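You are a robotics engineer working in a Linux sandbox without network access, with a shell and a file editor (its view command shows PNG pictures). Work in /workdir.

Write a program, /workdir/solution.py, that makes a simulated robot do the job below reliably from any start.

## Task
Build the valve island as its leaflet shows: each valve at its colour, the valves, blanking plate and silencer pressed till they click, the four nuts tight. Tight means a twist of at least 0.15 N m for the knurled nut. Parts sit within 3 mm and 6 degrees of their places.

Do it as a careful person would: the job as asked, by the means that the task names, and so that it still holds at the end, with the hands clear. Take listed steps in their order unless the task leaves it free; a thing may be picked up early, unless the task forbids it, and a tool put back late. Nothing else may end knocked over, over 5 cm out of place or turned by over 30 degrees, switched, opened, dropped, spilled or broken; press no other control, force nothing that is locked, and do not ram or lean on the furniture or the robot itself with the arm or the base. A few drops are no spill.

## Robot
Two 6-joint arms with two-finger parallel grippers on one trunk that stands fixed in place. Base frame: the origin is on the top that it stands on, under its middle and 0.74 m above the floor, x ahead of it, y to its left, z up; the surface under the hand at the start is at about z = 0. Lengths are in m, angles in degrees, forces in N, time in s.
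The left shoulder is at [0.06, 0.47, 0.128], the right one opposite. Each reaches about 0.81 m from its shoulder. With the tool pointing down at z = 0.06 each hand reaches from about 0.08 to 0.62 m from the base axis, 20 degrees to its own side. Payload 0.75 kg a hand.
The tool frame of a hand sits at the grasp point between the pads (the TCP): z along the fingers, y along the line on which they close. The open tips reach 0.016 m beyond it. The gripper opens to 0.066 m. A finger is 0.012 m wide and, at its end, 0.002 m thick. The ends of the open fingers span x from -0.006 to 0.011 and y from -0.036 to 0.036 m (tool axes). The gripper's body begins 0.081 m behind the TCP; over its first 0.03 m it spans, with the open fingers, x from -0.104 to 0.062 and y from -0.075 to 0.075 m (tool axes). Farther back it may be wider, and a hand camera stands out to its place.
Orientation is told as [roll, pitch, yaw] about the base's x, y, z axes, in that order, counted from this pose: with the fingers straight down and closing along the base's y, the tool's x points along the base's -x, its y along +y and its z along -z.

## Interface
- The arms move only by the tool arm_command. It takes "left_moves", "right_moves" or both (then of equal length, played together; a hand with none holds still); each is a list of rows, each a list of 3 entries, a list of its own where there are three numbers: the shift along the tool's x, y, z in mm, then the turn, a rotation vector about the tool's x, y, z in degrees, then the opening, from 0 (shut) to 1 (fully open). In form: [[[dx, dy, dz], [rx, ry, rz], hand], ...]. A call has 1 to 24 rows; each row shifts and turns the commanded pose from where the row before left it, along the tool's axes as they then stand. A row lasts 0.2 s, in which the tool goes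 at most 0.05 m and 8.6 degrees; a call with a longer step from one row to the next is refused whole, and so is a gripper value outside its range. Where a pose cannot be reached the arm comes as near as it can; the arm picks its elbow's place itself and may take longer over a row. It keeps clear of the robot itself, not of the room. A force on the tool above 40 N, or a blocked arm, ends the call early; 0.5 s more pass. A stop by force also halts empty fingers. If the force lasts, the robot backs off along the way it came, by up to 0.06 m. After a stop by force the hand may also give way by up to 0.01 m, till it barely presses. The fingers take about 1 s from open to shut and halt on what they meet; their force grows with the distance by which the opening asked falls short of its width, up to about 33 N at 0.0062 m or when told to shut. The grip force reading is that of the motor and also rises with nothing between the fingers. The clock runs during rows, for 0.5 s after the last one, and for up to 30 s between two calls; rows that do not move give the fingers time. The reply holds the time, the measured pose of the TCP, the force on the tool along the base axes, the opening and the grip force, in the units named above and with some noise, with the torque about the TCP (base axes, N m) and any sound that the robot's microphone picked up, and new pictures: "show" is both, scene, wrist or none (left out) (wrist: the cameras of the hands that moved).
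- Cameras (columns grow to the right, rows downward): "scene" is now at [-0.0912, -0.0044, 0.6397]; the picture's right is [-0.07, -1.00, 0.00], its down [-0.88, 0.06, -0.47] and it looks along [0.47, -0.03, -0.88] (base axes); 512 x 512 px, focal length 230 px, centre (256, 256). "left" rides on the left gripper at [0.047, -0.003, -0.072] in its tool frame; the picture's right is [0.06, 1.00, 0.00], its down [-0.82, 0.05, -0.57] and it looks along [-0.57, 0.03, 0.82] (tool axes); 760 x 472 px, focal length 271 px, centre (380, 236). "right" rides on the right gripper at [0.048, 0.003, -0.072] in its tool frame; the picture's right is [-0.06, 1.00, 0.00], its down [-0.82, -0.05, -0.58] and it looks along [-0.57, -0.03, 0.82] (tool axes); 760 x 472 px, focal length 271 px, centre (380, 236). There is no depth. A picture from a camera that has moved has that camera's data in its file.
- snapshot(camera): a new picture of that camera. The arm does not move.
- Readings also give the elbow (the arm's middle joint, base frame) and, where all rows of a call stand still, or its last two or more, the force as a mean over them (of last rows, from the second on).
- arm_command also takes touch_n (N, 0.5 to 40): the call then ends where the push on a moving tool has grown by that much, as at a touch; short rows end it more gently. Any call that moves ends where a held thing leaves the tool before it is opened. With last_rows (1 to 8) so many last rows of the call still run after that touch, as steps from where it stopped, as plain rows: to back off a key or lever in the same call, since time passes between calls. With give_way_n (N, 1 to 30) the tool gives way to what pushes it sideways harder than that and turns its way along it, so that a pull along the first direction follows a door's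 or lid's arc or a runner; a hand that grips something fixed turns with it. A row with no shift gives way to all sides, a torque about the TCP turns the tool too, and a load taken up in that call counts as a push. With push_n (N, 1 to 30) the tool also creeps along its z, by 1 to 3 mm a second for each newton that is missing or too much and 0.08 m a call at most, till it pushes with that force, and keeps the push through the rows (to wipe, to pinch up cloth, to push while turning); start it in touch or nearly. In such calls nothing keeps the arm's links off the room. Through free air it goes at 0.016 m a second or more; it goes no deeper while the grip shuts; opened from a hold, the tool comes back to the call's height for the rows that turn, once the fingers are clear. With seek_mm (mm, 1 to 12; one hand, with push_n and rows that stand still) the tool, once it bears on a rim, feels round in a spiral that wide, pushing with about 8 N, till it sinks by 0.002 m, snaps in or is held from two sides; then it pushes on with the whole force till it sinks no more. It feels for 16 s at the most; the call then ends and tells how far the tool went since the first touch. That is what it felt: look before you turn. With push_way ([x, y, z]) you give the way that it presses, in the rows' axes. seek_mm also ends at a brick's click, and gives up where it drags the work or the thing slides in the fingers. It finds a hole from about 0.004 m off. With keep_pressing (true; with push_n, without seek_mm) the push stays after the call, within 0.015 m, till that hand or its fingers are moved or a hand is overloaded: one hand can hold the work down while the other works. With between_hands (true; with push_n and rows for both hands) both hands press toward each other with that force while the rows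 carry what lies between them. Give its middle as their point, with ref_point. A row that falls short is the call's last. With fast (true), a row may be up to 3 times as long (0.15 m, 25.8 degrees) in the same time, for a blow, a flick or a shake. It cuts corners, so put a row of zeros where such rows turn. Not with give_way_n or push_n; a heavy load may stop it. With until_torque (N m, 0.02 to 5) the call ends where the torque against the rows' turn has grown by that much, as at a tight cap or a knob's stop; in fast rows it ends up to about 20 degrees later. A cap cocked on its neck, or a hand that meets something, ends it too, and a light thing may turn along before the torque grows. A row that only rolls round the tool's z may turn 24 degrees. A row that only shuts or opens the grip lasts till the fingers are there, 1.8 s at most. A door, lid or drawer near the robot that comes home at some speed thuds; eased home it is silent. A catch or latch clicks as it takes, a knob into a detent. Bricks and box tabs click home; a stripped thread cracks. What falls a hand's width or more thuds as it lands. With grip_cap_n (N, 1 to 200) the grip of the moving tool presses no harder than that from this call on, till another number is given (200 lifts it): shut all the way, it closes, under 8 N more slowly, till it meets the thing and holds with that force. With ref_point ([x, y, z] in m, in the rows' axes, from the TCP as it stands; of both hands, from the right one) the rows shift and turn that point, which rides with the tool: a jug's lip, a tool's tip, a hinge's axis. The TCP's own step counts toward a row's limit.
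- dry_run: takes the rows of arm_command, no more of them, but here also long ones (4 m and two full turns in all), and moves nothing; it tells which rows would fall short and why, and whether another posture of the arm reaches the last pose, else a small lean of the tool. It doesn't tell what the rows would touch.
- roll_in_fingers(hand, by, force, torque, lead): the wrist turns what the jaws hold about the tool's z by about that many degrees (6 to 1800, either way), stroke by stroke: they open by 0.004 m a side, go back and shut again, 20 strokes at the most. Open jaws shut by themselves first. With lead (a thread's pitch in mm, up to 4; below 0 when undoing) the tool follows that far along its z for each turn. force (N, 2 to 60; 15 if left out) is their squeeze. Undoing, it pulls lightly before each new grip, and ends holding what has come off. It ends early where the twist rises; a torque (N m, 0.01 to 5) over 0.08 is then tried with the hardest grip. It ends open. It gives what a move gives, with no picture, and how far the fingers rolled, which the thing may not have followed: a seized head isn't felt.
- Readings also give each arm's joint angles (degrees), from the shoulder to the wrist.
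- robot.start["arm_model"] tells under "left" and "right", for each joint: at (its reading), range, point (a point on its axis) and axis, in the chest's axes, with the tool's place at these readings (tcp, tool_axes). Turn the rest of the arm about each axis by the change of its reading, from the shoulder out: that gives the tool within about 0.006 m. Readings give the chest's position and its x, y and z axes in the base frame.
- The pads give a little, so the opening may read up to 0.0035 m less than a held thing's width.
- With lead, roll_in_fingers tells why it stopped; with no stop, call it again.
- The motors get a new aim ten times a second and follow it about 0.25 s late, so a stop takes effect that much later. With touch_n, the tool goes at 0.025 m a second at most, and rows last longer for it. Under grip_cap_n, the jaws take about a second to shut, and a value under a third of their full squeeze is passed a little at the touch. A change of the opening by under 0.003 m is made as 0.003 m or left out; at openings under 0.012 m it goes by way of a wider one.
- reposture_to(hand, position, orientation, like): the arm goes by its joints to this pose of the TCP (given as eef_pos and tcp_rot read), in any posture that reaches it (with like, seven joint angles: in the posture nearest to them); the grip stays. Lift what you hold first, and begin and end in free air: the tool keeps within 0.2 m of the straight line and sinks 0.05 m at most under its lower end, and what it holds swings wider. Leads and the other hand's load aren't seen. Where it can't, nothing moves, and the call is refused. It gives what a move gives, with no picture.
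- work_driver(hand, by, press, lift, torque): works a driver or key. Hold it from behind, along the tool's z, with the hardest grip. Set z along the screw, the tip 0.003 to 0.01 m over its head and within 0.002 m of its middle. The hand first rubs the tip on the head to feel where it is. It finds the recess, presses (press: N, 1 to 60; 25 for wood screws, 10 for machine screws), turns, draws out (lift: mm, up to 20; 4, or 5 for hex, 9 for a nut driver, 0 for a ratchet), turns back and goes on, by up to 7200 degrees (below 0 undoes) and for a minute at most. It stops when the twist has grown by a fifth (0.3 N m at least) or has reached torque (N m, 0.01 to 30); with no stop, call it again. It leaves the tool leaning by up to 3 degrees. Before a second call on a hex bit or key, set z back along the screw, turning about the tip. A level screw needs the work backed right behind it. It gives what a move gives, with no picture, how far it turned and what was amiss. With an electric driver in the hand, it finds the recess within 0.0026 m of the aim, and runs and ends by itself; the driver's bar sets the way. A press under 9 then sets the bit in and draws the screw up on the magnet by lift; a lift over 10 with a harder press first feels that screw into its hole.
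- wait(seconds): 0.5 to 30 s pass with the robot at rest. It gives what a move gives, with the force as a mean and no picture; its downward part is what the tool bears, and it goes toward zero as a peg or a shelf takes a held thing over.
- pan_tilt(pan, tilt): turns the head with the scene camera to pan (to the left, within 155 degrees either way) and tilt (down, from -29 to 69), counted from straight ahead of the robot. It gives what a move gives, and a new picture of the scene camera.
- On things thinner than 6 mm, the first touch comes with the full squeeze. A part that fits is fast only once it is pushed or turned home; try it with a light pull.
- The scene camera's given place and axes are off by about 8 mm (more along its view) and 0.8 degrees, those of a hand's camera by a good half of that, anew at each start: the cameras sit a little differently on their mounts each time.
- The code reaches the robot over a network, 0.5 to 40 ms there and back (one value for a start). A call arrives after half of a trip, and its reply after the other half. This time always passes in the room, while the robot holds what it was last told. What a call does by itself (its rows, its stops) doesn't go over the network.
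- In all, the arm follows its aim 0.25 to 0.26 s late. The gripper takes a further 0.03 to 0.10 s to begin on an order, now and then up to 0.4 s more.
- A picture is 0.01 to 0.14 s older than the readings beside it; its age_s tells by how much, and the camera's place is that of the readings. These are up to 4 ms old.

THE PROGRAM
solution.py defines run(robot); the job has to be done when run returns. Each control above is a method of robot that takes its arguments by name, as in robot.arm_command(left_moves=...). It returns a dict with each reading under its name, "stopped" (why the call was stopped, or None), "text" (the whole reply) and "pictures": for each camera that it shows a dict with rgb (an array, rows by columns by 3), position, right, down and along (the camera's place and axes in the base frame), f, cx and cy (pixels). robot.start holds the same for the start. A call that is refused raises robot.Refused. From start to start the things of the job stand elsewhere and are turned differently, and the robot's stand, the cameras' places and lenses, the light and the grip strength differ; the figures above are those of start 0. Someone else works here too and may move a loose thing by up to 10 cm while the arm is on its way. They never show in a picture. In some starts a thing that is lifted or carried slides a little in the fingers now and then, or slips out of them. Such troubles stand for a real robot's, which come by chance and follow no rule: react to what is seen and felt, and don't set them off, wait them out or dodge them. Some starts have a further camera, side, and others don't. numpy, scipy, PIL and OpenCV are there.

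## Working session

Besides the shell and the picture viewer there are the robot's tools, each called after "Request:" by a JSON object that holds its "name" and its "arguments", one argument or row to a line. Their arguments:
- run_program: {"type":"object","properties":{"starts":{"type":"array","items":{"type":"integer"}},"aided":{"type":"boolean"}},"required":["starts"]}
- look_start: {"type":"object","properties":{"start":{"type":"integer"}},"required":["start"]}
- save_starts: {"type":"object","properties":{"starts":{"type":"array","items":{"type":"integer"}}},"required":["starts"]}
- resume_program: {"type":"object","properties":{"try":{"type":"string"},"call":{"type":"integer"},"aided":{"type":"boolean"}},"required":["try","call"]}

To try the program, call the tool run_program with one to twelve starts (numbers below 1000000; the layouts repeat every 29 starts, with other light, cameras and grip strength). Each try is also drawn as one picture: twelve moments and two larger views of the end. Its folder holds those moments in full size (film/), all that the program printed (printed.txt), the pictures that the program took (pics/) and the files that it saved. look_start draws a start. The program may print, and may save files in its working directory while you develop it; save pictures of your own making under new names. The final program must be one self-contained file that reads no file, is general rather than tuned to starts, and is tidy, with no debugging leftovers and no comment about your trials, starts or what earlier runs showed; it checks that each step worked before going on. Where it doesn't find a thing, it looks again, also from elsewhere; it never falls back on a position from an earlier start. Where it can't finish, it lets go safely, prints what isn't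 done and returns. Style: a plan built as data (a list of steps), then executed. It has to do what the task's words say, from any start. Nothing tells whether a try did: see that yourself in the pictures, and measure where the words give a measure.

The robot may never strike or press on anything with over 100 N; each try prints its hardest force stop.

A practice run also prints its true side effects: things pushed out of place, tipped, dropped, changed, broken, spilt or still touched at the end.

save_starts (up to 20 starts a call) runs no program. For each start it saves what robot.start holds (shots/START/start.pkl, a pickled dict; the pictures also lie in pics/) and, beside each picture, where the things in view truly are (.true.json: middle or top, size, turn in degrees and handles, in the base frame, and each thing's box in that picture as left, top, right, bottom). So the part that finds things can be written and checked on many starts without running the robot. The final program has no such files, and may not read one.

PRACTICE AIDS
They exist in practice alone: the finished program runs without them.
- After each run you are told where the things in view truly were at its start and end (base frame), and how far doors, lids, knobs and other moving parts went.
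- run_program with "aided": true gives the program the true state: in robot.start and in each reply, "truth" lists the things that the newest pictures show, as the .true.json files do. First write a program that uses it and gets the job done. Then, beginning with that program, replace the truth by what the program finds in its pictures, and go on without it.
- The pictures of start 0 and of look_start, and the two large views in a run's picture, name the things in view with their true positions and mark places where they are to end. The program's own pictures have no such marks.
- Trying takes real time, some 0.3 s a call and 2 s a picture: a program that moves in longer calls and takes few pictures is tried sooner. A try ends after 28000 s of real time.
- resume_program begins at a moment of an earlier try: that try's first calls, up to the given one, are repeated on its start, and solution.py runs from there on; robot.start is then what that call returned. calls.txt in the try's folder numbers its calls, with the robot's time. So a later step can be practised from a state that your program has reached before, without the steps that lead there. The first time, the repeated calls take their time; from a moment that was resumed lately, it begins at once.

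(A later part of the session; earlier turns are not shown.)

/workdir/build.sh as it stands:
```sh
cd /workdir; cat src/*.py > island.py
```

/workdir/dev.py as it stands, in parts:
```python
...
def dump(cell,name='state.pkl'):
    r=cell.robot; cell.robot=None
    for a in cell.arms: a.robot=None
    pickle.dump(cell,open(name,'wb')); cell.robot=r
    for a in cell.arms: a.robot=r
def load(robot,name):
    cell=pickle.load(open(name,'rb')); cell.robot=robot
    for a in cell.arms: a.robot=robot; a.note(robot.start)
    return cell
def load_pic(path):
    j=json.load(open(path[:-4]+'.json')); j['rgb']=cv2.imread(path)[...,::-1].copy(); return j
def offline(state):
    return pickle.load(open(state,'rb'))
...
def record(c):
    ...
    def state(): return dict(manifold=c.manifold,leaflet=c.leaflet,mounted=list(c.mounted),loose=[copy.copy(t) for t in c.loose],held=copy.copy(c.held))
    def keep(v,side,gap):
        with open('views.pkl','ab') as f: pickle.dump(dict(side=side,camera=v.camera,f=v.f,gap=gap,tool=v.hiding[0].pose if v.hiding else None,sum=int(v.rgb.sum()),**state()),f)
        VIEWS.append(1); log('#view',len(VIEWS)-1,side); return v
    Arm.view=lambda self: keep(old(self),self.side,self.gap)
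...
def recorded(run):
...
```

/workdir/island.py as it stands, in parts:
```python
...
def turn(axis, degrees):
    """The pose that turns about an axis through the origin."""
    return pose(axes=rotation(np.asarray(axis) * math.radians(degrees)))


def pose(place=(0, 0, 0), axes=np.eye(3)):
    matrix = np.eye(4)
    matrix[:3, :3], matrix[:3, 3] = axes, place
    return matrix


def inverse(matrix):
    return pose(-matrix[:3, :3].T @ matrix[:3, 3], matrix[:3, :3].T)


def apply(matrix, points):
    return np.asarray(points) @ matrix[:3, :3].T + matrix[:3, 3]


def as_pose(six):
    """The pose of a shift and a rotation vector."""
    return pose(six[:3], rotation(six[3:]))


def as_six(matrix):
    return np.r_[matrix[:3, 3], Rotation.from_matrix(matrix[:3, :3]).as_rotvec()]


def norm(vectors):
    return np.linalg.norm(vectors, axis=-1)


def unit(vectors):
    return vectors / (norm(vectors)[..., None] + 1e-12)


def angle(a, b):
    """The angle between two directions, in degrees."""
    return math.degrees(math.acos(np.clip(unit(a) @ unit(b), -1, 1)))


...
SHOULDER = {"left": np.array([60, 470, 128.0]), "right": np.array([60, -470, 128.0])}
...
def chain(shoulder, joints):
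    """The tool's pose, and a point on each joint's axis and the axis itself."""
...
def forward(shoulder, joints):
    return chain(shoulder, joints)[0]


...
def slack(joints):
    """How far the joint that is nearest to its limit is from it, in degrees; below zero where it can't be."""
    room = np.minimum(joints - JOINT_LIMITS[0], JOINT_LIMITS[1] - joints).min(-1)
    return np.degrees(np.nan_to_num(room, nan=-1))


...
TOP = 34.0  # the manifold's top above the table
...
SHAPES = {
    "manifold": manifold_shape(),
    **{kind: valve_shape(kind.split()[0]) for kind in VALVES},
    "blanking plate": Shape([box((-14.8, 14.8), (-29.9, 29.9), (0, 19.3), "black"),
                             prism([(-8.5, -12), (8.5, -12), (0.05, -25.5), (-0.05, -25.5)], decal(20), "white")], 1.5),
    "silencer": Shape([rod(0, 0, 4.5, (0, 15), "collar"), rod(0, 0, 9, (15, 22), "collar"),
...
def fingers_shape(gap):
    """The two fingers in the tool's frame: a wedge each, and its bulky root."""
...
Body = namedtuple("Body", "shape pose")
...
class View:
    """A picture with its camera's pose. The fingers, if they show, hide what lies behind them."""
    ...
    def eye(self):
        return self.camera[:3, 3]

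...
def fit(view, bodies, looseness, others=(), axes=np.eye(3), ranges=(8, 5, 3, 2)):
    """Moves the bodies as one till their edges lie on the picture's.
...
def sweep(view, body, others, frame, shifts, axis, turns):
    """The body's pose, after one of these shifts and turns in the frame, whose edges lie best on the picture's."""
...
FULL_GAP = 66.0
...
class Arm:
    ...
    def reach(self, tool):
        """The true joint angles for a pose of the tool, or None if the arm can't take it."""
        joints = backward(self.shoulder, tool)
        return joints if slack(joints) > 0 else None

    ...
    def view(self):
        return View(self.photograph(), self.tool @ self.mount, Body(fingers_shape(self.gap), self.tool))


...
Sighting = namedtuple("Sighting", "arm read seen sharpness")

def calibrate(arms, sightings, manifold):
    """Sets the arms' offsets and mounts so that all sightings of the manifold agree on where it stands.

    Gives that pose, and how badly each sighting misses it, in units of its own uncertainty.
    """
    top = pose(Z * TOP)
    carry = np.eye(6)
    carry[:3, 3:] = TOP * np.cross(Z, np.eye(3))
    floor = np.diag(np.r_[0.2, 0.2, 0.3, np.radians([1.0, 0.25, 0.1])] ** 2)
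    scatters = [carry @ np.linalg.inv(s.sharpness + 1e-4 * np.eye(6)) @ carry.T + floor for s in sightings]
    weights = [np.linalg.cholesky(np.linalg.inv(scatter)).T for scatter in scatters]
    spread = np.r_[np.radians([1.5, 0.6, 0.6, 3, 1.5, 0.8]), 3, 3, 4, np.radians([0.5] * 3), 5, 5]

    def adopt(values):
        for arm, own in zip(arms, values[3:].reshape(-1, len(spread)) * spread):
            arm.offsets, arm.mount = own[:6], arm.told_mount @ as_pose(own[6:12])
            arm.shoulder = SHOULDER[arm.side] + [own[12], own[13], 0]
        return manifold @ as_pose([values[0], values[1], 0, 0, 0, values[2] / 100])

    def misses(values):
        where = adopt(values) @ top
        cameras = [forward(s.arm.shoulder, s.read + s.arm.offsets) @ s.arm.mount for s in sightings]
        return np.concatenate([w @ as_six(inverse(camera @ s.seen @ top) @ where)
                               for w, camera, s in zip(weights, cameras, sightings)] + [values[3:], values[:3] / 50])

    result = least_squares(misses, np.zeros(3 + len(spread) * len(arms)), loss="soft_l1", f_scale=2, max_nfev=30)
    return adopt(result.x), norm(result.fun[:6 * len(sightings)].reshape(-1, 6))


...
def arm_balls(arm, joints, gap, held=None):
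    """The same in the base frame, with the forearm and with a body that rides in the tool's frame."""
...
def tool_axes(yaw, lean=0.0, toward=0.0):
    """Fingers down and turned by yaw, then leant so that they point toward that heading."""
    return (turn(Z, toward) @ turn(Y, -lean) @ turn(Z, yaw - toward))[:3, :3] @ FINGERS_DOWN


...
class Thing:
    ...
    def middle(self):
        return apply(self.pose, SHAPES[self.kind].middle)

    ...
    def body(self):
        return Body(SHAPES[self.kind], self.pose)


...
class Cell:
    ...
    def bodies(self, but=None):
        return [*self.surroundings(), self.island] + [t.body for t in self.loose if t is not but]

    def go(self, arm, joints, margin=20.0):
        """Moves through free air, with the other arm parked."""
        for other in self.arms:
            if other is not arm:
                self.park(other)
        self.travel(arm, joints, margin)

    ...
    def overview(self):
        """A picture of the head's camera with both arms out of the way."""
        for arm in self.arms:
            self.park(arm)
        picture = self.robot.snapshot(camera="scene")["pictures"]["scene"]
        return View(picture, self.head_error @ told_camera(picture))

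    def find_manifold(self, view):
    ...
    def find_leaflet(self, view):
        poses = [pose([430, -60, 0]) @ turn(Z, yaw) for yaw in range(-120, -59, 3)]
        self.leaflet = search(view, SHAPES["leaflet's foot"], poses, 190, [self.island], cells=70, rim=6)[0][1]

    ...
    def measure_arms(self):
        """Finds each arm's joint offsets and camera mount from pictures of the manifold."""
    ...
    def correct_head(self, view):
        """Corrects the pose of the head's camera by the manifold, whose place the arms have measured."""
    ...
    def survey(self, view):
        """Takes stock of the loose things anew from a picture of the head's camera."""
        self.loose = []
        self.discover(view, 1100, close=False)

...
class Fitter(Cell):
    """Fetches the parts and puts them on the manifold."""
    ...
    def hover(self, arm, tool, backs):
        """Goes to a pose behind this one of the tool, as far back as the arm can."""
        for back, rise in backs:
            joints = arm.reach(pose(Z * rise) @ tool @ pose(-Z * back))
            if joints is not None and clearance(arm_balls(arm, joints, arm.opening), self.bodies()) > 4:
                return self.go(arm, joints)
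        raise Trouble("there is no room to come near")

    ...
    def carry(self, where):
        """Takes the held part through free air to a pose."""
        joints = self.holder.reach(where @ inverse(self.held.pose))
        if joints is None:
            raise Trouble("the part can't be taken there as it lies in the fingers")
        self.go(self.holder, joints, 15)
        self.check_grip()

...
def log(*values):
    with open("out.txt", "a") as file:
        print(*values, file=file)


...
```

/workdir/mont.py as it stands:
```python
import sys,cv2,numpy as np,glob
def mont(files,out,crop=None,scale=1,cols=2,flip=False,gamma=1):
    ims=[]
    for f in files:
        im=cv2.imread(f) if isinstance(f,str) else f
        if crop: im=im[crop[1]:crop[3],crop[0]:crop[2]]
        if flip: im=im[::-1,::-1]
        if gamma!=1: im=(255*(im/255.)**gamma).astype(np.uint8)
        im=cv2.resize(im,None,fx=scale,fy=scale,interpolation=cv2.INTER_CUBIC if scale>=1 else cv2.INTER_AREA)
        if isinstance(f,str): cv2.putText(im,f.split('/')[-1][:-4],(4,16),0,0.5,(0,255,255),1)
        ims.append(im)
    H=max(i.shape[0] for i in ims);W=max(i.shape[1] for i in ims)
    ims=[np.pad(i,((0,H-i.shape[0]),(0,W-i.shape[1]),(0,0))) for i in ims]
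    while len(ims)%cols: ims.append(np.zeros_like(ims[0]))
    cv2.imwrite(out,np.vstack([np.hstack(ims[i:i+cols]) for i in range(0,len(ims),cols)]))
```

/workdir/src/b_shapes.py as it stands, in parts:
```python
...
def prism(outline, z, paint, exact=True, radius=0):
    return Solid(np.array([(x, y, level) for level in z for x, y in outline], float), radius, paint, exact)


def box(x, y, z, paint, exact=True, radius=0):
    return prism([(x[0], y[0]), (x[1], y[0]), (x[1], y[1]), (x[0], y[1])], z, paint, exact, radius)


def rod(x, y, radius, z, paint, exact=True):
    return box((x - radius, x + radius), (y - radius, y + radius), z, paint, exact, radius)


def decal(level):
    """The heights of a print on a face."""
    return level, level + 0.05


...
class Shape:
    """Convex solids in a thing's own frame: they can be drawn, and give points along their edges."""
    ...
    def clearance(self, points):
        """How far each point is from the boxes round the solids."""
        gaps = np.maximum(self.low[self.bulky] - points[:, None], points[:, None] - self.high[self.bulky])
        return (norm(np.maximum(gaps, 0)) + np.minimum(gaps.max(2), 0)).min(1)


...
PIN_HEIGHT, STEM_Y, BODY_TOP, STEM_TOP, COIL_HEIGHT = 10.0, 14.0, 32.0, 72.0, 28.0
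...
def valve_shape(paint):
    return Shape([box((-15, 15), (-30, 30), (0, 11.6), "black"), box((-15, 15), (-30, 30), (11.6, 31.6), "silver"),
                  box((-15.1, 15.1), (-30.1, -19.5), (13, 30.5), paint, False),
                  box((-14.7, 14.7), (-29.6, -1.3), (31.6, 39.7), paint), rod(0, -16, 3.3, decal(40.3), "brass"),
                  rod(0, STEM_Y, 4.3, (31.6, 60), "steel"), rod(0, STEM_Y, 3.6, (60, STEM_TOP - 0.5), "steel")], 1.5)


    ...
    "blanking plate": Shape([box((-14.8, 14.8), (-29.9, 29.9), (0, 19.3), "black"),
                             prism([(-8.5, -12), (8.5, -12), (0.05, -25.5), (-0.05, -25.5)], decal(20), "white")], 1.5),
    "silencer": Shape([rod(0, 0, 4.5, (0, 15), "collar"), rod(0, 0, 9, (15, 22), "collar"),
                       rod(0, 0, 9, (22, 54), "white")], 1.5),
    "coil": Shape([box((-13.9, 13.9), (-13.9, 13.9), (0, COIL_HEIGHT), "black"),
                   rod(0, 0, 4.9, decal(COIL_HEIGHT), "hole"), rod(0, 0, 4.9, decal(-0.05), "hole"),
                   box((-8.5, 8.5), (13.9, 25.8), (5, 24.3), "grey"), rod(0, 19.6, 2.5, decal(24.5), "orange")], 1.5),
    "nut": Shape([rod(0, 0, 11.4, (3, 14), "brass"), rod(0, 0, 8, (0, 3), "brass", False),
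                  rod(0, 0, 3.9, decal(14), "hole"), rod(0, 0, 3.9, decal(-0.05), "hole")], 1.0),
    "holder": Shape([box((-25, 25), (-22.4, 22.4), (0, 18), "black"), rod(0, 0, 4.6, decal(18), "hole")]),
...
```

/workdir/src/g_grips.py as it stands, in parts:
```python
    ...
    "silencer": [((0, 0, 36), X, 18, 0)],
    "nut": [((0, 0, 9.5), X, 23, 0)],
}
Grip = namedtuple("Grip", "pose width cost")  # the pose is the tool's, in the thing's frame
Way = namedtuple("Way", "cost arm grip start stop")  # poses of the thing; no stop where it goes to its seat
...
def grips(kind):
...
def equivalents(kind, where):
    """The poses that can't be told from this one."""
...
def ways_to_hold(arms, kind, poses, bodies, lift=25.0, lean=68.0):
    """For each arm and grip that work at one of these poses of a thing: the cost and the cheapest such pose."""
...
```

View /workdir/v/a.png

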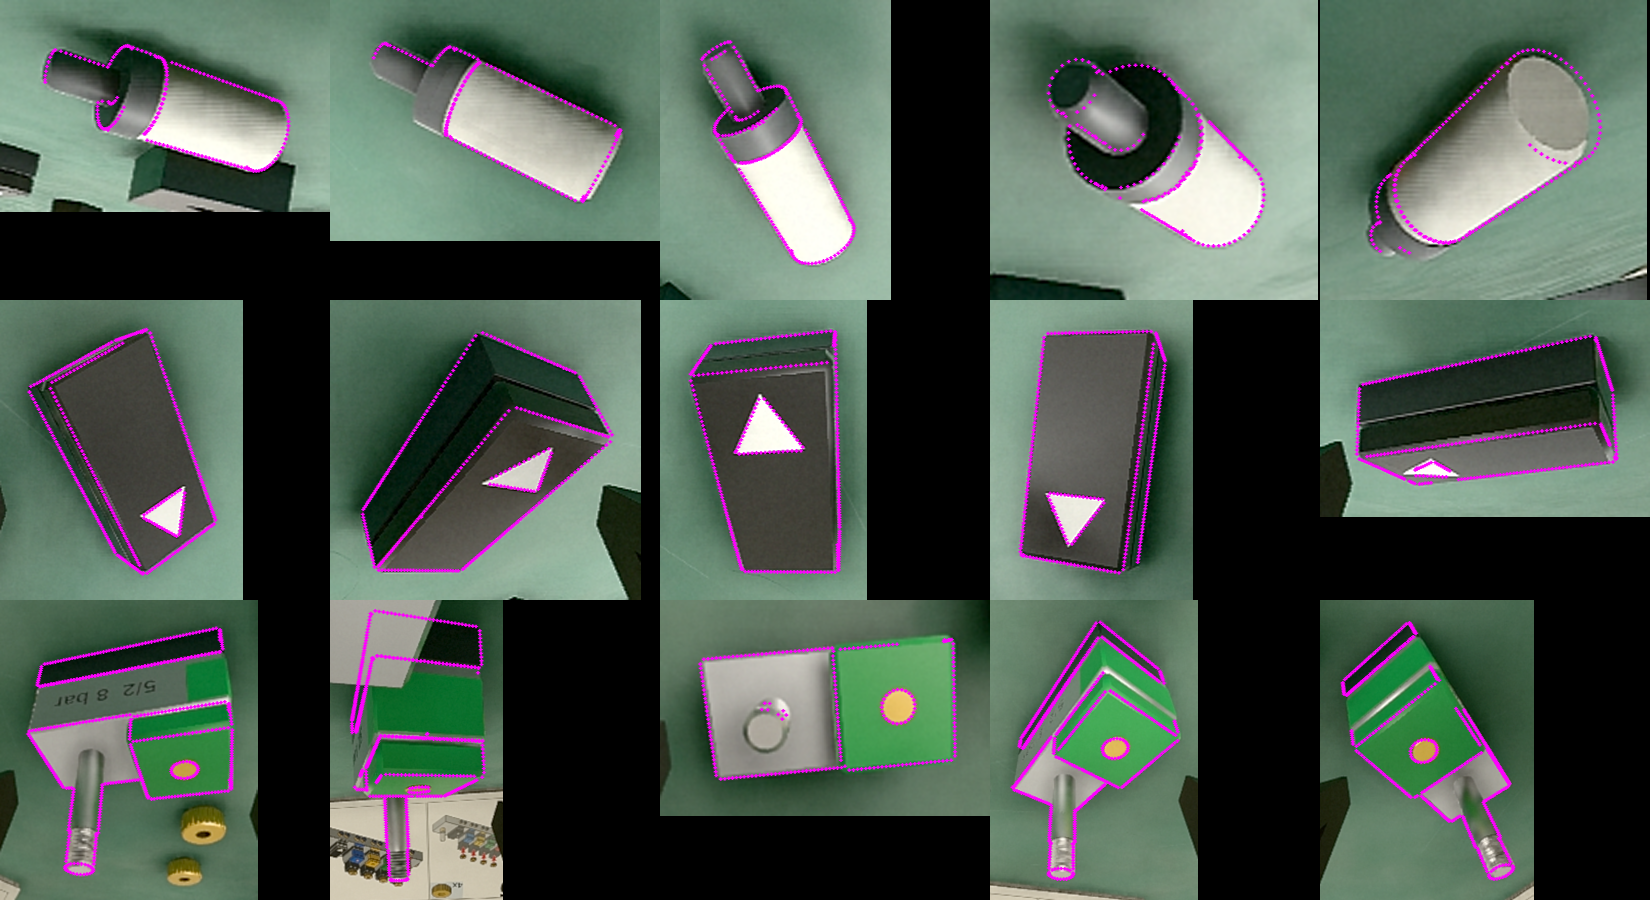

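```bash
cd /workdir && python - <<'EOF'
import re
p='src/b_shapes.py'; s=open(p).read()
s=s.replace('''    return Shape([box((-15, 15), (-30, 30), (0, 11.6), "black"), box((-15, 15), (-30, 30), (11.6, 31.6), "silver"),
                  box((-15.1, 15.1), (-30.1, -19.5), (13, 30.5), paint, False),
                  box((-14.7, 14.7), (-29.6, -1.3), (31.6, 39.7), paint), rod(0, -16, 3.3, decal(40.3), "brass"),
                  rod(0, STEM_Y, 4.3, (31.6, 60), "steel"), rod(0, STEM_Y, 3.6, (60, STEM_TOP - 0.5), "steel")], 1.5)''',
'''    return Shape([box((-14.9, 14.9), (-30, 30), (0, 11.5), "black"), box((-14.9, 14.9), (-30, 30), (11.5, 31.5), "silver"),
                  box((-15.1, 15.1), (-30.1, -19.5), (13, 30.5), paint, False),
                  box((-14, 14), (-29.7, -2.6), (31.5, 41), paint), rod(0, -16.1, 3.9, decal(41.8), "brass"),
                  rod(0, STEM_Y, 4.35, (31.5, 60), "steel"), rod(0, STEM_Y, 3.9, (60, STEM_TOP), "steel")], 1.5)''')
s=s.replace('''prism([(-8.5, -12), (8.5, -12), (0.05, -25.5), (-0.05, -25.5)], decal(20), "white")''','''prism([(-8.3, -11.8), (8.3, -11.8), (0.05, -25.3), (-0.05, -25.3)], decal(20.6), "white")''')
s=s.replace('''Shape([rod(0, 0, 4.5, (0, 15), "collar"), rod(0, 0, 9, (15, 22), "collar"),
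                       rod(0, 0, 9, (22, 54), "white")], 1.5)''','''Shape([rod(0, 0, 3.7, (0.5, 14.5), "collar"), rod(0, 0, 8.8, (14.5, 21.8), "collar"),
                       rod(0, 0, 8.6, (21.8, 53.3), "white")], 1.5)''')
s=s.replace('''rod(0, 0, 4.9, decal(COIL_HEIGHT), "hole"), rod(0, 0, 4.9, decal(-0.05), "hole"),
                   box((-8.5, 8.5), (13.9, 25.8), (5, 24.3), "grey"), rod(0, 19.6, 2.5, decal(24.5), "orange")''','''rod(0, 0, 5.05, decal(COIL_HEIGHT), "hole"), rod(0, 0, 5.05, decal(-0.05), "hole"),
                   box((-8.3, 8.3), (13.9, 25.7), (5, 24.5), "grey"), rod(0, 19.9, 2.8, decal(25.5), "orange")''')
s=s.replace('''rod(0, 0, 11.4, (3, 14), "brass"), rod(0, 0, 8, (0, 3), "brass", False),
                  rod(0, 0, 3.9, decal(14), "hole"), rod(0, 0, 3.9, decal(-0.05), "hole")''','''rod(0, 0, 11.4, (3.5, 14), "brass"), rod(0, 0, 8, (0, 3.5), "brass", False),
                  rod(0, 0, 4.1, decal(14), "hole"), rod(0, 0, 4.1, decal(-0.05), "hole")''')
open(p,'w').write(s)
EOF
sh build.sh; cat > solution.py <<'EOF'
import sys; sys.path.insert(0,'/workdir')
from dev import *
def run(robot):
    c=Fitter(robot); record(c); v=c.overview(); c.find_manifold(v); c.find_leaflet(v)
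    c.measure_arms(); v=c.overview(); c.correct_head(v); c.find_leaflet(v); c.survey(v)
    dump(c,'state0.pkl'); log('CALIBRATED',robot.wait(seconds=.5)['time_s'])
    rnd=np.random.default_rng(0)
    for arm in c.arms:
        for t in sorted(c.loose,key=lambda t:t.middle[1]):
            ways=ways_to_hold([arm],t.kind,equivalents(t.kind,t.pose),c.bodies(but=t))
            if not ways or t.kind=='holder': continue
            (a,n),(cost,where)=min(ways.items(),key=lambda kv:kv[1][0]); tool=where@grips(t.kind)[n].pose
            log('THING',t.kind,t.middle,arm.side)
            try:
                c.hover(arm,tool,[(65, 0), (45, 25), (45, 0), (20, 25), (0, 25)]); v=arm.view(); d=unit(v.eye-t.middle)
                post=[]
                for _ in range(600):
                    axes=tool_axes(rnd.uniform(0,360),rnd.uniform(0,45),rnd.uniform(0,360))
                    tool=pose(t.middle-axes@(np.array([47,0,-72])+rnd.uniform(120,140)*unit(np.array([-0.4,0,1]))),axes)
                    q=arm.reach(tool)
                    if q is not None and slack(q)>5 and clearance(arm_balls(arm,q,FULL_GAP),c.bodies())>15: post.append((q,unit(apply(tool,[47,0,-72])-t.middle)))
                    if len(post)>40: break
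                if post:
                    c.go(arm,min(post,key=lambda p:abs(angle(p[1],d)-60)+10*norm(p[0]-arm.joints))[0]); arm.view()
            except Trouble as e: log(e)
    dump(c)
EOF
sed -i 's/^def run(robot):$/def run(robot):/' solution.py; python - <<'EOF'
import sys; sys.path.insert(0,'/workdir')
s=open('/workdir/src/g_grips.py').read()
s=s.replace('''    "nut": [((0, 0, 9.5), X, 23, 0)],
}''','''    "nut": [((0, 0, 9.5), X, 23, 0)],
    "holder": [((0, 0, 10), Y, 45, 0)],
}''')
open('/workdir/src/g_grips.py','w').write(s)
s=open('/workdir/dev.py').read()
s=s.replace("def keep(v,side,gap):\n        with open('views.pkl','ab') as f: pickle.dump(dict(side=side,","def keep(v,side,gap):\n        arm=[a for a in c.arms if a.side==side]\n        with open('views.pkl','ab') as f: pickle.dump(dict(read=arm and arm[0].read,side=side,")
open('/workdir/dev.py','w').write(s)
EOF
sh build.sh
```

```text
(no output)
```

Request:
{"name": "run_program", "arguments": {
  "starts": [31,42,34],
  "aided": true
}}

```text
start 31: the program ran to its end; ended at 255 s after 106 calls; force stops 0; side effects: none; picture: runs/028_start31/film.png
truly, at the start (base frame, m): valve manifold middle [0.284, -0.087, 0.025], turned 63.0 degrees; solenoid coil middle [0.094, -0.213, 0.014], turned -74.0 degrees; solenoid coil middle [0.248, -0.452, 0.014], turned -136.0 degrees; solenoid coil middle [0.204, -0.319, 0.014], turned 88.0 degrees; solenoid coil middle [0.273, -0.304, 0.014], turned -27.0 degrees; red valve middle [0.177, 0.233, 0.036], turned -85.0 degrees; green valve middle [0.243, 0.116, 0.036], turned -110.0 degrees; knurled nut middle [0.413, 0.119, 0.007], turned -1.0 degrees; yellow valve middle [0.233, 0.374, 0.015], turned 118.0 degrees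; knurled nut middle [0.449, 0.209, 0.007], turned -164.0 degrees; blue valve middle [0.325, 0.15, 0.036], turned -98.0 degrees; knurled nut middle [0.417, 0.285, 0.007], turned 36.0 degrees; silencer middle [0.485, -0.399, 0.009], turned -31.0 degrees; blanking plate middle [0.352, -0.298, 0.01], turned -69.0 degrees; valve island leaflet middle [0.635, -0.136, 0.133], turned -88.0 degrees; silencer holder middle [0.38, -0.405, 0.009], turned -90.0 degrees
truly, at the end (base frame, m): valve manifold middle [0.284, -0.087, 0.025], turned 63.0 degrees; solenoid coil middle [0.094, -0.213, 0.014], turned -74.0 degrees; red valve middle [0.177, 0.233, 0.036], turned -85.0 degrees; knurled nut middle [0.48, 0.084, 0.007], turned 142.0 degrees; green valve middle [0.243, 0.116, 0.036], turned -110.0 degrees; knurled nut middle [0.413, 0.119, 0.007], turned -1.0 degrees; yellow valve middle [0.233, 0.374, 0.015], turned 118.0 degrees; knurled nut middle [0.449, 0.209, 0.007], turned -164.0 degrees; blue valve middle [0.325, 0.15, 0.036], turned -98.0 degrees; knurled nut middle [0.417, 0.285, 0.007], turned 36.0 degrees; silencer middle [0.485, -0.399, 0.009], turned -31.0 degrees; blanking plate middle [0.352, -0.298, 0.01], turned -69.0 degrees

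start 42: the program ran to its end; ended at 301 s after 133 calls; force stops 0; side effects: none; picture: runs/028_start42/film.png
truly, at the start (base frame, m): valve manifold middle [0.341, -0.094, 0.025], turned -89.0 degrees; solenoid coil middle [0.478, -0.203, 0.014], turned 64.0 degrees; solenoid coil middle [0.32, -0.586, 0.014], turned -166.0 degrees; solenoid coil middle [0.188, -0.253, 0.014], turned 148.0 degrees; solenoid coil middle [0.399, -0.291, 0.014], turned 87.0 degrees; red valve middle [0.114, 0.225, 0.015], turned -78.0 degrees; knurled nut middle [0.464, -0.032, 0.007], turned -132.0 degrees; green valve middle [0.228, 0.04, 0.015], turned -103.0 degrees; knurled nut middle [0.354, 0.252, 0.007], turned -74.0 degrees; yellow valve middle [0.276, 0.341, 0.015], turned 119.0 degrees; knurled nut middle [0.334, 0.141, 0.007], turned 104.0 degrees; blue valve middle [0.269, 0.144, 0.036], turned -103.0 degrees; knurled nut middle [0.511, 0.309, 0.007], turned -137.0 degrees; silencer middle [0.466, -0.479, 0.009], turned 57.0 degrees; blanking plate middle [0.501, -0.401, 0.01], turned 71.0 degrees; valve island leaflet middle [0.636, -0.131, 0.133], turned -84.0 degrees
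truly, at the end (base frame, m): valve manifold middle [0.341, -0.094, 0.025], turned -89.0 degrees; solenoid coil middle [0.478, -0.203, 0.014], turned 64.0 degrees; solenoid coil middle [0.32, -0.586, 0.014], turned -166.0 degrees; solenoid coil middle [0.399, -0.291, 0.014], turned 87.0 degrees; red valve middle [0.114, 0.225, 0.015], turned -78.0 degrees; knurled nut middle [0.464, -0.032, 0.007], turned -132.0 degrees; green valve middle [0.227, 0.038, 0.015], turned -98.0 degrees; knurled nut middle [0.354, 0.252, 0.007], turned -74.0 degrees; yellow valve middle [0.276, 0.341, 0.015], turned 119.0 degrees; knurled nut middle [0.334, 0.141, 0.007], turned 104.0 degrees; blue valve middle [0.269, 0.144, 0.036], turned -103.0 degrees; knurled nut middle [0.511, 0.309, 0.007], turned -137.0 degrees; silencer middle [0.466, -0.479, 0.009], turned 57.0 degrees; blanking plate middle [0.501, -0.401, 0.01], turned 71.0 degrees

start 34: the program ran to its end; ended at 273 s after 116 calls; force stops 0; side effects: none; picture: runs/028_start34/film.png
truly, at the start (base frame, m): valve manifold middle [0.299, -0.015, 0.025], turned -137.0 degrees; solenoid coil middle [0.316, -0.243, 0.014], turned -173.0 degrees; solenoid coil middle [0.275, -0.322, 0.014], turned 83.0 degrees; solenoid coil middle [0.091, -0.237, 0.014], turned -39.0 degrees; solenoid coil middle [0.218, -0.267, 0.014], turned 169.0 degrees; red valve middle [0.199, 0.374, 0.015], turned -48.0 degrees; knurled nut middle [0.425, 0.181, 0.007], turned 154.0 degrees; green valve middle [0.164, 0.238, 0.015], turned 89.0 degrees; knurled nut middle [0.473, 0.261, 0.007], turned 153.0 degrees; yellow valve middle [0.33, 0.415, 0.015], turned 136.0 degrees; knurled nut middle [0.565,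 0.34, 0.007], turned 45.0 degrees; blue valve middle [0.293, 0.212, 0.015], turned 17.0 degrees; knurled nut middle [0.432, 0.46, 0.007], turned -140.0 degrees; silencer middle [0.275, -0.426, 0.009], turned 118.0 degrees; blanking plate middle [0.42, -0.198, 0.01], turned 114.0 degrees; valve island leaflet middle [0.628, 0.005, 0.133], turned -83.0 degrees
truly, at the end (base frame, m): valve manifold middle [0.299, -0.015, 0.025], turned -137.0 degrees; solenoid coil middle [0.316, -0.243, 0.014], turned -173.0 degrees; solenoid coil middle [0.275, -0.322, 0.014], turned 83.0 degrees; solenoid coil middle [0.091, -0.237, 0.014], turned -39.0 degrees; solenoid coil middle [0.218, -0.267, 0.014], turned 169.0 degrees; red valve middle [0.199, 0.374, 0.015], turned -48.0 degrees; knurled nut middle [0.425, 0.181, 0.007], turned 154.0 degrees; green valve middle [0.229, 0.271, 0.015], turned 87.0 degrees; knurled nut middle [0.473, 0.261, 0.007], turned 153.0 degrees; yellow valve middle [0.33, 0.415, 0.015], turned 136.0 degrees; knurled nut middle [0.565, 0.34, 0.007], turned 45.0 degrees; blue valve middle [0.293, 0.212, 0.015], turned 17.0 degrees; knurled nut middle [0.432, 0.46, 0.007], turned -140.0 degrees; silencer middle [0.275, -0.426, 0.009], turned 118.0 degrees; blanking plate middle [0.42, -0.198, 0.01], turned 114.0 degrees; silencer holder middle [0.38, -0.305, 0.009], turned -90.0 degrees
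```

```bash
cd /workdir && cat > t36.py <<'EOF'
from dev import *
import re,copy
out={}
for run in sys.argv[1:]:
    rows=recorded('runs/'+run); txt=open(f'runs/{run}/out.txt').read(); c0=offline(f'runs/{run}/state0.pkl')
    arms={a.side:a for a in c0.arms}
    def view(i):
        r=rows[i]; a=arms[r['side']]; tool=forward(a.shoulder,r['read']+a.offsets); p=load_pic(r['path'])
        return View(p,tool@a.mount,Body(fingers_shape(66),tool)),r
    S=[]; T=[c0.manifold]; K=['manifold']
    for i in [int(x) for x in re.findall(r'#view (\d+) [lr]',txt.split('CALIBRATED')[0])]:
        v,r=view(i); f=fit(v,[c0.island],[15,15,15,5,5,5],ranges=(7,5,3,2))
        if f.quality>.75: S.append((0,r['side'],r['read'],inverse(v.camera)@f.pose,f.sharpness))
    for blk in txt.split('THING')[1:]:
        kind=blk.split('[')[0].strip(); mid=np.array(blk.split('[')[1].split(']')[0].split(),float)
        t0=min(c0.loose,key=lambda t:norm(t.middle-mid)); own=[]; q=[]
        for i in [int(x) for x in re.findall(r'#view (\d+)',blk)]:
            v,r=view(i); t=copy.copy(t0); others=c0.bodies(but=t0); tk=np.arange(-9,9.1)
            w=sweep(v,t.body,others,pose(t.middle),[(x,y,0) for x in tk for y in tk],Z,[0] if kind=='nut' else range(-9,10,3))
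            f=fit(v,[Body(t.body.shape,w)],[5,5,5,1,1,4],others,ranges=(6,5,3,2,2)); q.append((round(f.quality,2),round(apply(f.pose,t.body.shape.middle)[2]-t.middle[2],1)))
            if f.quality>.55: own.append((len(T),r['side'],r['read'],inverse(v.camera)@f.pose,f.sharpness))
        print(run,kind,mid.round(),r['side'],[(float(a),float(b)) for a,b in q])
        if len(own)==2: S+=own; T.append(t0.pose); K.append(kind)
    out[run]=dict(S=S,T=T,K=K,mount={s:a.told_mount for s,a in arms.items()})
pickle.dump(out,open('wide.pkl','wb'))
EOF
python t36.py 028_start31 028_start42 028_start34
```

```text
028_start31 coil [  98. -213.   14.] left [(0.74, 2.3), (0.88, -0.1)]
028_start31 red valve [178. 226.  36.] left [(0.69, -2.1), (0.81, -0.4)]
028_start31 nut [416. 278.   7.] left [(0.96, -3.7), (0.89, -0.1)]
028_start31 yellow valve [233. 365.  15.] left [(0.6, 0.0), (0.6, -1.3)]
028_start31 coil [ 248. -452.   14.] right [(0.75, 1.1), (0.82, -0.2)]
028_start31 silencer [ 486. -401.    9.] right [(0.72, -1.1), (0.78, 0.0)]
028_start31 coil [ 207. -322.   14.] right [(0.79, 1.3), (0.91, -0.3)]
028_start31 coil [ 275. -307.   14.] right [(0.74, 2.7), (0.98, -0.4)]
028_start31 blanking plate [ 352. -302.   10.] right [(0.89, 0.4), (0.67, -0.4)]
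028_start31 coil [  98. -213.   14.] right [(0.8, 1.9), (0.97, -1.5)]
028_start31 red valve [178. 226.  36.] right [(0.88, -1.6), (0.84, -1.9)]
028_start42 nut [467. -30.   7.] left [(0.95, -2.5), (0.85, -0.7)]
028_start42 green valve [231.  38.  15.] left [(0.67, -1.3), (0.92, -0.4)]
028_start42 nut [336. 140.   7.] left [(0.87, -3.5), (0.9, -0.8)]
028_start42 blue valve [270. 143.  36.] left [(0.8, -0.3), (0.84, -0.4)]
028_start42 red valve [114. 221.  15.] left [(0.68, -0.2), (0.74, 0.5)]
028_start42 nut [357. 252.   7.] left [(0.85, -3.5), (0.86, -1.5)]
028_start42 nut [514. 314.   7.] left [(0.91, -3.1), (0.81, -1.6)]
028_start42 yellow valve [277. 343.  15.] left [(0.66, -0.9), (0.71, -0.9)]
028_start42 coil [ 328. -577.   14.] right [(0.78, 0.3), (0.67, -0.5)]
028_start42 silencer [ 471. -473.    9.] right [(0.7, -0.4), (0.84, -0.8)]
028_start42 blanking plate [ 506. -394.   10.] right [(0.87, -0.0), (0.94, -1.1)]
028_start42 coil [ 404. -287.   14.] right [(0.84, 0.6), (0.73, -0.7)]
028_start42 coil [ 195. -255.   14.] right [(0.76, 0.7), (0.98, -1.0)]
028_start42 coil [ 485. -201.   14.] right [(0.74, 0.6), (0.9, -0.9)]
028_start42 nut [467. -30.   7.] right [(0.96, -1.6), (0.89, -1.2)]
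028_start42 green valve [231.  38.  15.] right [(0.71, -2.9), (0.68, -2.0)]
028_start42 nut [336. 140.   7.] right [(0.79, -1.5), (0.85, -1.9)]
028_start42 blue valve [270. 143.  36.] right [(0.86, -1.3), (0.71, -0.8)]
028_start34 coil [ 315. -243.   14.] left [(0.99, 0.4), (0.89, -0.6)]
028_start34 blue valve [289. 206.  15.] left [(0.7, -0.4), (0.73, -1.0)]
028_start34 green valve [162. 231.  15.] left [(0.01, -0.1), (0.03, -1.2)]
028_start34 nut [467. 256.   7.] left [(0.89, -2.5), (0.81, -0.7)]
028_start34 nut [557. 334.   7.] left [(0.83, -2.4), (0.83, 0.8)]
028_start34 red valve [194. 365.  15.] left [(0.8, 0.9), (0.77, -0.8)]
028_start34 yellow valve [326. 409.  15.] left [(0.64, -1.7), (0.75, -0.9)]
028_start34 nut [424. 452.   7.] left [(0.93, -1.6), (0.8, -0.0)]
028_start34 silencer [ 279. -425.    9.] right [(0.74, 0.6), (0.73, 0.2)]
028_start34 coil [ 276. -321.   14.] right [(0.83, 1.2), (0.89, 0.4)]
028_start34 coil [ 219. -266.   14.] right [(0.74, 0.6), (0.95, 0.0)]
028_start34 coil [ 315. -243.   14.] right [(0.73, 1.1), (0.69, -0.1)]
028_start34 coil [  94. -237.   14.] right [(0.75, 2.2), (0.9, -0.5)]
028_start34 blanking plate [ 417. -196.   10.] right [(0.92, -0.3), (0.62, -1.0)]
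```

```bash
cd /workdir && cat > t37.py <<'EOF'
from dev import *
D=pickle.load(open('wide.pkl','rb'))
NAMES='j1 j2 j3 j4 j5 j6 mx my mz rx ry rz sx sy sz tx ty f2 f3 f5 f4'.split()
base=np.r_[np.radians([1.5, 0.6, 0.6, 3, 1.5, 0.8]), 3, 3, 4, np.radians([0.5] * 3), 5, 5,3,np.radians([.3,.3]),np.radians([1,1,1,1])]
def cam(side,read,own,mount):
    _,pts,ax=chain(0*Z,read); tool=forward(0*Z,read)
    hand=(pts[3]+tool[:3,3])/2
    def tq(j,ms): return sum(m*np.cross(p-pts[j],-Z)@ax[j] for m,p in ms)/400
    q=read+own[:6]; q=q+np.array([0,own[17]*tq(1,[(.6,hand),(.3,(pts[2]+pts[3])/2),(.3,pts[2]/2)]),own[18]*tq(2,[(.7,hand),(.3,(pts[2]+pts[3])/2)]),own[20]*tq(3,[(4,hand)]),own[19]*tq(4,[(4,hand)]),0])
    return pose(SHOULDER[side]+own[12:15])@as_pose([0,0,0,own[15],own[16],0])@forward(0*Z,q)@mount@as_pose(own[6:12])
def solve(d,on,use_things=True,start=None):
    sp=base*[n in on for n in NAMES]; S=d['S']; T=d['T']; K=d['K']; n=len(NAMES)
    W=[]
    for k,side,read,seen,sharp in S:
        m=SHAPES[K[k]].middle if k else Z*TOP; carry=np.eye(6); carry[:3,3:]=np.cross(m,np.eye(3))
        C=carry@np.linalg.inv(sharp+1e-4*np.eye(6))@carry.T+np.diag(np.r_[0.2,0.2,0.3,np.radians([1.0,0.25,0.1] if not k else [30,30,30])]**2)
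        if k: ray=apply(inverse(seen),0*Z)-m; C[:3,:3]+=np.outer(ray,ray)*0.03**2+0.2**2*np.eye(3)
        W.append((np.linalg.cholesky(np.linalg.inv(C)).T,pose(m)))
    def own(x,side): return x[:2*n].reshape(2,n)[int(side=='right')]*sp
    def res(x):
        P=x[2*n:].reshape(-1,4); r=[]
        for (k,side,read,seen,_),(w,m) in zip(S,W):
            where=pose([P[k,0],P[k,1],P[k,3] if k and not use_things else 0])@T[k]@(turn(Z,P[k,2]) if not k else np.eye(4))
            r.append(w@as_six(inverse(cam(side,read,own(x,side),d['mount'][side])@seen@m)@where@m))
        return np.concatenate(r+[x[:2*n],P.ravel()/100])
    r=least_squares(res,np.zeros(2*n+4*len(T)),loss='soft_l1',f_scale=2,max_nfev=15)
    return r,[own(r.x,s) for s in SHOULDER],r.x[2*n:].reshape(-1,4)
std=NAMES[:14]
def show(o): return ' '.join(f'{n}={(np.degrees(v) if b<1 else v):.2f}' for n,v,b in zip(NAMES,o,base) if v)
if __name__=='__main__':
  for run,d in D.items():
    print(run)
    for extra in ([],['sz'],['sz','tx','ty'],['f2','f3','f5','f4'],['sz','tx','ty','f2','f3','f5','f4']):
        r,o,P=solve(d,std+extra); print(extra,'cost',round(r.cost,1))
        if len(extra) in(0,7): print('  ',show(o[0])); print('  ',show(o[1]))
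    r,o,P=solve(d,std,False); print('free z',round(r.cost,1),P[:,3].round(1))
EOF
time python t37.py
```

```text
028_start31
[] cost 64.9
   j1=0.66 j2=-0.16 j3=0.26 j4=-2.35 j5=-0.12 j6=-0.03 mx=-1.59 my=-0.73 mz=5.69 rx=-0.02 ry=-0.18 rz=-0.10 sx=1.35 sy=-1.09
   j1=1.48 j2=0.12 j3=-0.18 j4=-4.87 j5=0.02 j6=-4.99 mx=0.99 my=-1.53 mz=-0.17 rx=-0.14 ry=0.26 rz=-0.65 sx=-1.30 sy=1.06
['sz'] cost 59.7
['sz', 'tx', 'ty'] cost 53.7
['f2', 'f3', 'f5', 'f4'] cost 56.0
['sz', 'tx', 'ty', 'f2', 'f3', 'f5', 'f4'] cost 53.3
   j1=0.72 j2=-0.02 j3=0.43 j4=-2.36 j5=-0.22 j6=-0.03 mx=-1.67 my=-0.90 mz=5.78 rx=-0.04 ry=-0.16 rz=-0.08 sx=1.77 sy=-1.92 sz=0.93 tx=-0.02 ty=-0.10 f2=0.01 f3=-0.22 f5=0.02 f4=-0.06
   j1=1.56 j2=0.02 j3=-0.16 j4=-4.88 j5=0.17 j6=-4.96 mx=0.96 my=-1.20 mz=-0.47 rx=-0.12 ry=0.29 rz=-0.66 sx=0.97 sy=0.12 sz=-0.33 tx=-0.06 ty=0.29 f2=-0.07 f3=-0.15 f5=0.01 f4=0.04
free z 54.3 [ 0.   0.7 -1.1 -0.2 -0.5  1.1  0.7  0.3  0.6  1.5  0.1 -1.5]
028_start42
[] cost 56.5
   j1=1.12 j2=0.20 j3=-0.07 j4=-2.07 j5=0.41 j6=-2.10 mx=2.89 my=1.06 mz=-2.23 rx=0.00 ry=0.65 rz=-0.32 sx=1.29 sy=-0.48
   j1=1.04 j2=0.32 j3=-0.48 j4=-2.20 j5=-1.58 j6=0.74 mx=-1.03 my=2.03 mz=-5.03 rx=0.46 ry=-0.23 rz=0.20 sx=-1.29 sy=0.52
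['sz'] cost 54.1
['sz', 'tx', 'ty'] cost 47.1
['f2', 'f3', 'f5', 'f4'] cost 52.2
['sz', 'tx', 'ty', 'f2', 'f3', 'f5', 'f4'] cost 47.1
   j1=1.17 j2=0.41 j3=0.05 j4=-2.08 j5=0.42 j6=-2.09 mx=2.94 my=1.17 mz=-2.53 rx=-0.01 ry=0.65 rz=-0.36 sx=0.30 sy=-0.29 sz=-0.06 tx=0.08 ty=-0.26 f2=-0.08 f3=-0.29 f5=0.06 f4=-0.06
   j1=1.19 j2=0.09 j3=-0.35 j4=-2.20 j5=-1.47 j6=0.80 mx=-1.13 my=2.15 mz=-5.23 rx=0.46 ry=-0.21 rz=0.24 sx=0.11 sy=0.98 sz=-1.10 tx=-0.05 ty=0.10 f2=-0.02 f3=-0.16 f5=-0.06 f4=0.12
free z 48.7 [ 0.  -0.8  0.4 -0.2  0.4  0.7  0.  -1.  -0.6 -0.4 -0.5 -0.4  0.1 -0.3  0.1 -0.3 -0.6 -1.4 -1.1]
028_start34
[] cost 87.8
   j1=1.12 j2=0.23 j3=-0.12 j4=-1.78 j5=2.22 j6=0.40 mx=-1.45 my=5.99 mz=-3.29 rx=-0.16 ry=0.03 rz=0.25 sx=0.94 sy=-3.93
   j1=2.61 j2=0.34 j3=-0.26 j4=-6.32 j5=-0.14 j6=2.15 mx=-1.07 my=-6.08 mz=-0.77 rx=-0.02 ry=-0.15 rz=0.76 sx=0.04 sy=-1.38
['sz'] cost 79.4
['sz', 'tx', 'ty'] cost 71.3
['f2', 'f3', 'f5', 'f4'] cost 160.8
['sz', 'tx', 'ty', 'f2', 'f3', 'f5', 'f4'] cost 79.2
   j1=1.04 j2=-0.06 j3=0.38 j4=-1.78 j5=2.21 j6=0.36 mx=-1.71 my=6.20 mz=-3.57 rx=-0.15 ry=0.08 rz=0.27 sx=1.92 sy=-5.01 sz=-1.77 tx=-0.14 ty=-0.31 f2=0.20 f3=-0.34 f5=-0.22 f4=0.06
   j1=2.60 j2=0.02 j3=-0.75 j4=-6.27 j5=0.08 j6=2.14 mx=-0.93 my=-5.35 mz=-1.62 rx=0.02 ry=-0.20 rz=0.76 sx=1.09 sy=-0.29 sz=-3.01 tx=0.28 ty=-0.19 f2=0.31 f3=1.01 f5=-0.31 f4=0.12
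free z 89.7 [ 0.   0.8  0.6  0.3  0.3 -2.1 -0.4 -0.4  0.5  0.6  1.   0.1 -0.3  0.1]
real	8m13.288s
user	8m10.094s
sys	0m0.128s
```

```bash
cd /workdir && cat > t38.py <<'EOF'
from dev import *
import types,inspect
D=pickle.load(open('wide.pkl','rb'))
src=inspect.getsource(I.calibrate)
def variant(sh,j23):
    ns=dict(vars(I)); exec(src.replace('np.radians([0.5] * 3), 5, 5]',f'np.radians([0.5] * 3), {sh}, {sh}]').replace('1.5, 0.6, 0.6, 3, 1.5, 0.8',f'1.5, {j23}, {j23}, 4, 1.5, 2.5'),ns); return ns['calibrate']
for run,d in D.items():
    for sh,j23 in ((5,.6),(2,.6),(.5,.6),(5,.25),(2,.25),(.5,.25)):
        arms={s:types.SimpleNamespace(side=s,told_mount=d['mount'][s]) for s in SHOULDER}
        S=[Sighting(arms[s],r,seen,sharp) for k,s,r,seen,sharp in d['S'] if k==0]
        M,miss=variant(sh,j23)(list(arms.values()),S,d['T'][0]); zs=[]
        for k in range(1,len(d['T'])):
            A=np.zeros((3,3)); b=np.zeros(3); m=SHAPES[d['K'][k]].middle
            for kk,s,r,seen,_ in d['S']:
                if kk==k:
                    cam=forward(arms[s].shoulder,r+arms[s].offsets)@arms[s].mount; u=unit(apply(cam@seen,m)-cam[:3,3]); P=np.eye(3)-np.outer(u,u); A+=P; b+=P@cam[:3,3]
            zs.append(np.linalg.solve(A,b)[2]-apply(d['T'][k],m)[2])
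        print(run,sh,j23,'miss',np.sqrt((miss**2).mean()).round(2),'z rms',np.sqrt(np.mean(np.square(zs))).round(2),np.round(zs,1),[np.r_[np.degrees(a.offsets[1:3]),a.shoulder[:2]-SHOULDER[a.side][:2]].round(1).tolist() for a in arms.values()])
EOF
time python t38.py
```

```text
028_start31 5 0.6 miss 2.01 z rms 0.89 [ 0.7 -1.1 -0.2 -0.5  1.2  0.8  0.4  0.8  1.5  0.  -1.3] [[-0.2, 0.3, 1.3, -1.1], [0.2, -0.2, -1.3, 1.1]]
028_start31 2 0.6 miss 2.01 z rms 0.89 [ 0.7 -1.1 -0.2 -0.5  1.2  0.8  0.4  0.8  1.5  0.  -1.3] [[-0.2, 0.3, 0.2, -1.1], [0.2, -0.2, -0.2, 1.1]]
028_start31 0.5 0.6 miss 2.04 z rms 0.89 [ 0.6 -1.2 -0.3 -0.7  1.1  0.7  0.3  0.8  1.5 -0.  -1.3] [[-0.2, 0.3, 0.0, -0.6], [0.2, -0.2, -0.0, 0.6]]
028_start31 5 0.25 miss 2.02 z rms 0.87 [ 0.7 -1.1 -0.2 -0.4  1.1  0.8  0.4  0.8  1.5 -0.  -1.2] [[-0.2, 0.3, 1.3, -1.1], [0.1, -0.2, -1.3, 1.1]]
028_start31 2 0.25 miss 2.02 z rms 0.87 [ 0.6 -1.1 -0.2 -0.5  1.1  0.8  0.4  0.8  1.5 -0.  -1.2] [[-0.2, 0.3, 0.2, -1.1], [0.1, -0.2, -0.2, 1.0]]
028_start31 0.5 0.25 miss 2.05 z rms 0.87 [ 0.6 -1.2 -0.3 -0.6  1.1  0.7  0.3  0.7  1.5 -0.1 -1.2] [[-0.2, 0.2, 0.0, -0.6], [0.1, -0.2, -0.0, 0.6]]
028_start42 5 0.6 miss 1.88 z rms 0.5 [-0.6  0.4 -0.   0.6  0.7  0.2 -0.9 -0.6 -0.1 -0.3 -0.3  0.4 -0.1 -0.  -0.1  0.  -0.9 -0.8] [[0.2, -0.1, 1.4, -0.4], [0.4, -0.5, -1.4, 0.4]]
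028_start42 2 0.6 miss 1.88 z rms 0.5 [-0.6  0.4 -0.   0.5  0.7  0.2 -0.9 -0.6 -0.1 -0.3 -0.3  0.4 -0.1 -0.1 -0.1  0.  -0.9 -0.8] [[0.2, -0.1, 0.2, -0.4], [0.4, -0.5, -0.2, 0.4]]
028_start42 0.5 0.6 miss 1.89 z rms 0.5 [-0.6  0.4 -0.1  0.5  0.6  0.2 -0.9 -0.7 -0.1 -0.3 -0.3  0.4 -0.1 -0.1 -0.1 -0.  -0.9 -0.8] [[0.2, -0.1, 0.0, -0.2], [0.4, -0.5, -0.0, 0.2]]
028_start42 5 0.25 miss 1.89 z rms 0.48 [-0.6  0.4 -0.   0.5  0.7  0.2 -0.9 -0.6 -0.1 -0.3 -0.2  0.4 -0.1 -0.1 -0.   0.  -0.9 -0.7] [[0.2, -0.1, 1.4, -0.4], [0.3, -0.5, -1.4, 0.4]]
028_start42 2 0.25 miss 1.89 z rms 0.48 [-0.6  0.4 -0.1  0.5  0.7  0.2 -0.9 -0.6 -0.1 -0.3 -0.2  0.4 -0.1 -0.1 -0.   0.  -0.9 -0.7] [[0.2, -0.1, 0.2, -0.4], [0.3, -0.5, -0.2, 0.4]]
028_start42 0.5 0.25 miss 1.9 z rms 0.48 [-0.6  0.4 -0.1  0.5  0.6  0.2 -0.9 -0.7 -0.1 -0.3 -0.2  0.4 -0.1 -0.1 -0.   0.  -0.9 -0.7] [[0.2, -0.1, 0.0, -0.2], [0.3, -0.5, -0.0, 0.2]]
028_start34 5 0.6 miss 2.08 z rms 0.47 [ 0.8 -0.3  0.4  0.1 -0.7 -0.5 -0.3  0.3  0.4  0.8  0.1 -0.3 -0.1] [[0.1, -0.0, 1.9, -1.2], [0.4, -0.3, -1.9, 1.2]]
028_start34 2 0.6 miss 2.08 z rms 0.48 [ 0.8 -0.3  0.4  0.1 -0.7 -0.5 -0.3  0.3  0.4  0.8  0.1 -0.3 -0.1] [[0.1, -0.0, 0.3, -1.2], [0.4, -0.3, -0.3, 1.2]]
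028_start34 0.5 0.6 miss 2.11 z rms 0.52 [ 0.9 -0.4  0.4  0.  -0.9 -0.6 -0.4  0.3  0.4  0.8  0.2 -0.3 -0.1] [[0.1, -0.0, 0.0, -0.6], [0.4, -0.3, -0.0, 0.6]]
028_start34 5 0.25 miss 2.09 z rms 0.46 [ 0.8 -0.3  0.4  0.  -0.7 -0.5 -0.3  0.3  0.4  0.8  0.1 -0.4 -0.2] [[0.1, -0.0, 1.9, -1.2], [0.3, -0.2, -1.9, 1.2]]
028_start34 2 0.25 miss 2.09 z rms 0.47 [ 0.8 -0.3  0.4  0.  -0.8 -0.5 -0.3  0.3  0.4  0.8  0.1 -0.4 -0.2] [[0.1, -0.0, 0.3, -1.2], [0.3, -0.2, -0.3, 1.2]]
028_start34 0.5 0.25 miss 2.12 z rms 0.51 [ 0.9 -0.4  0.4  0.  -0.9 -0.6 -0.4  0.2  0.4  0.8  0.1 -0.4 -0.1] [[0.1, -0.0, 0.0, -0.6], [0.3, -0.3, -0.0, 0.6]]
real	0m19.987s
user	0m19.763s
sys	0m0.107s
```

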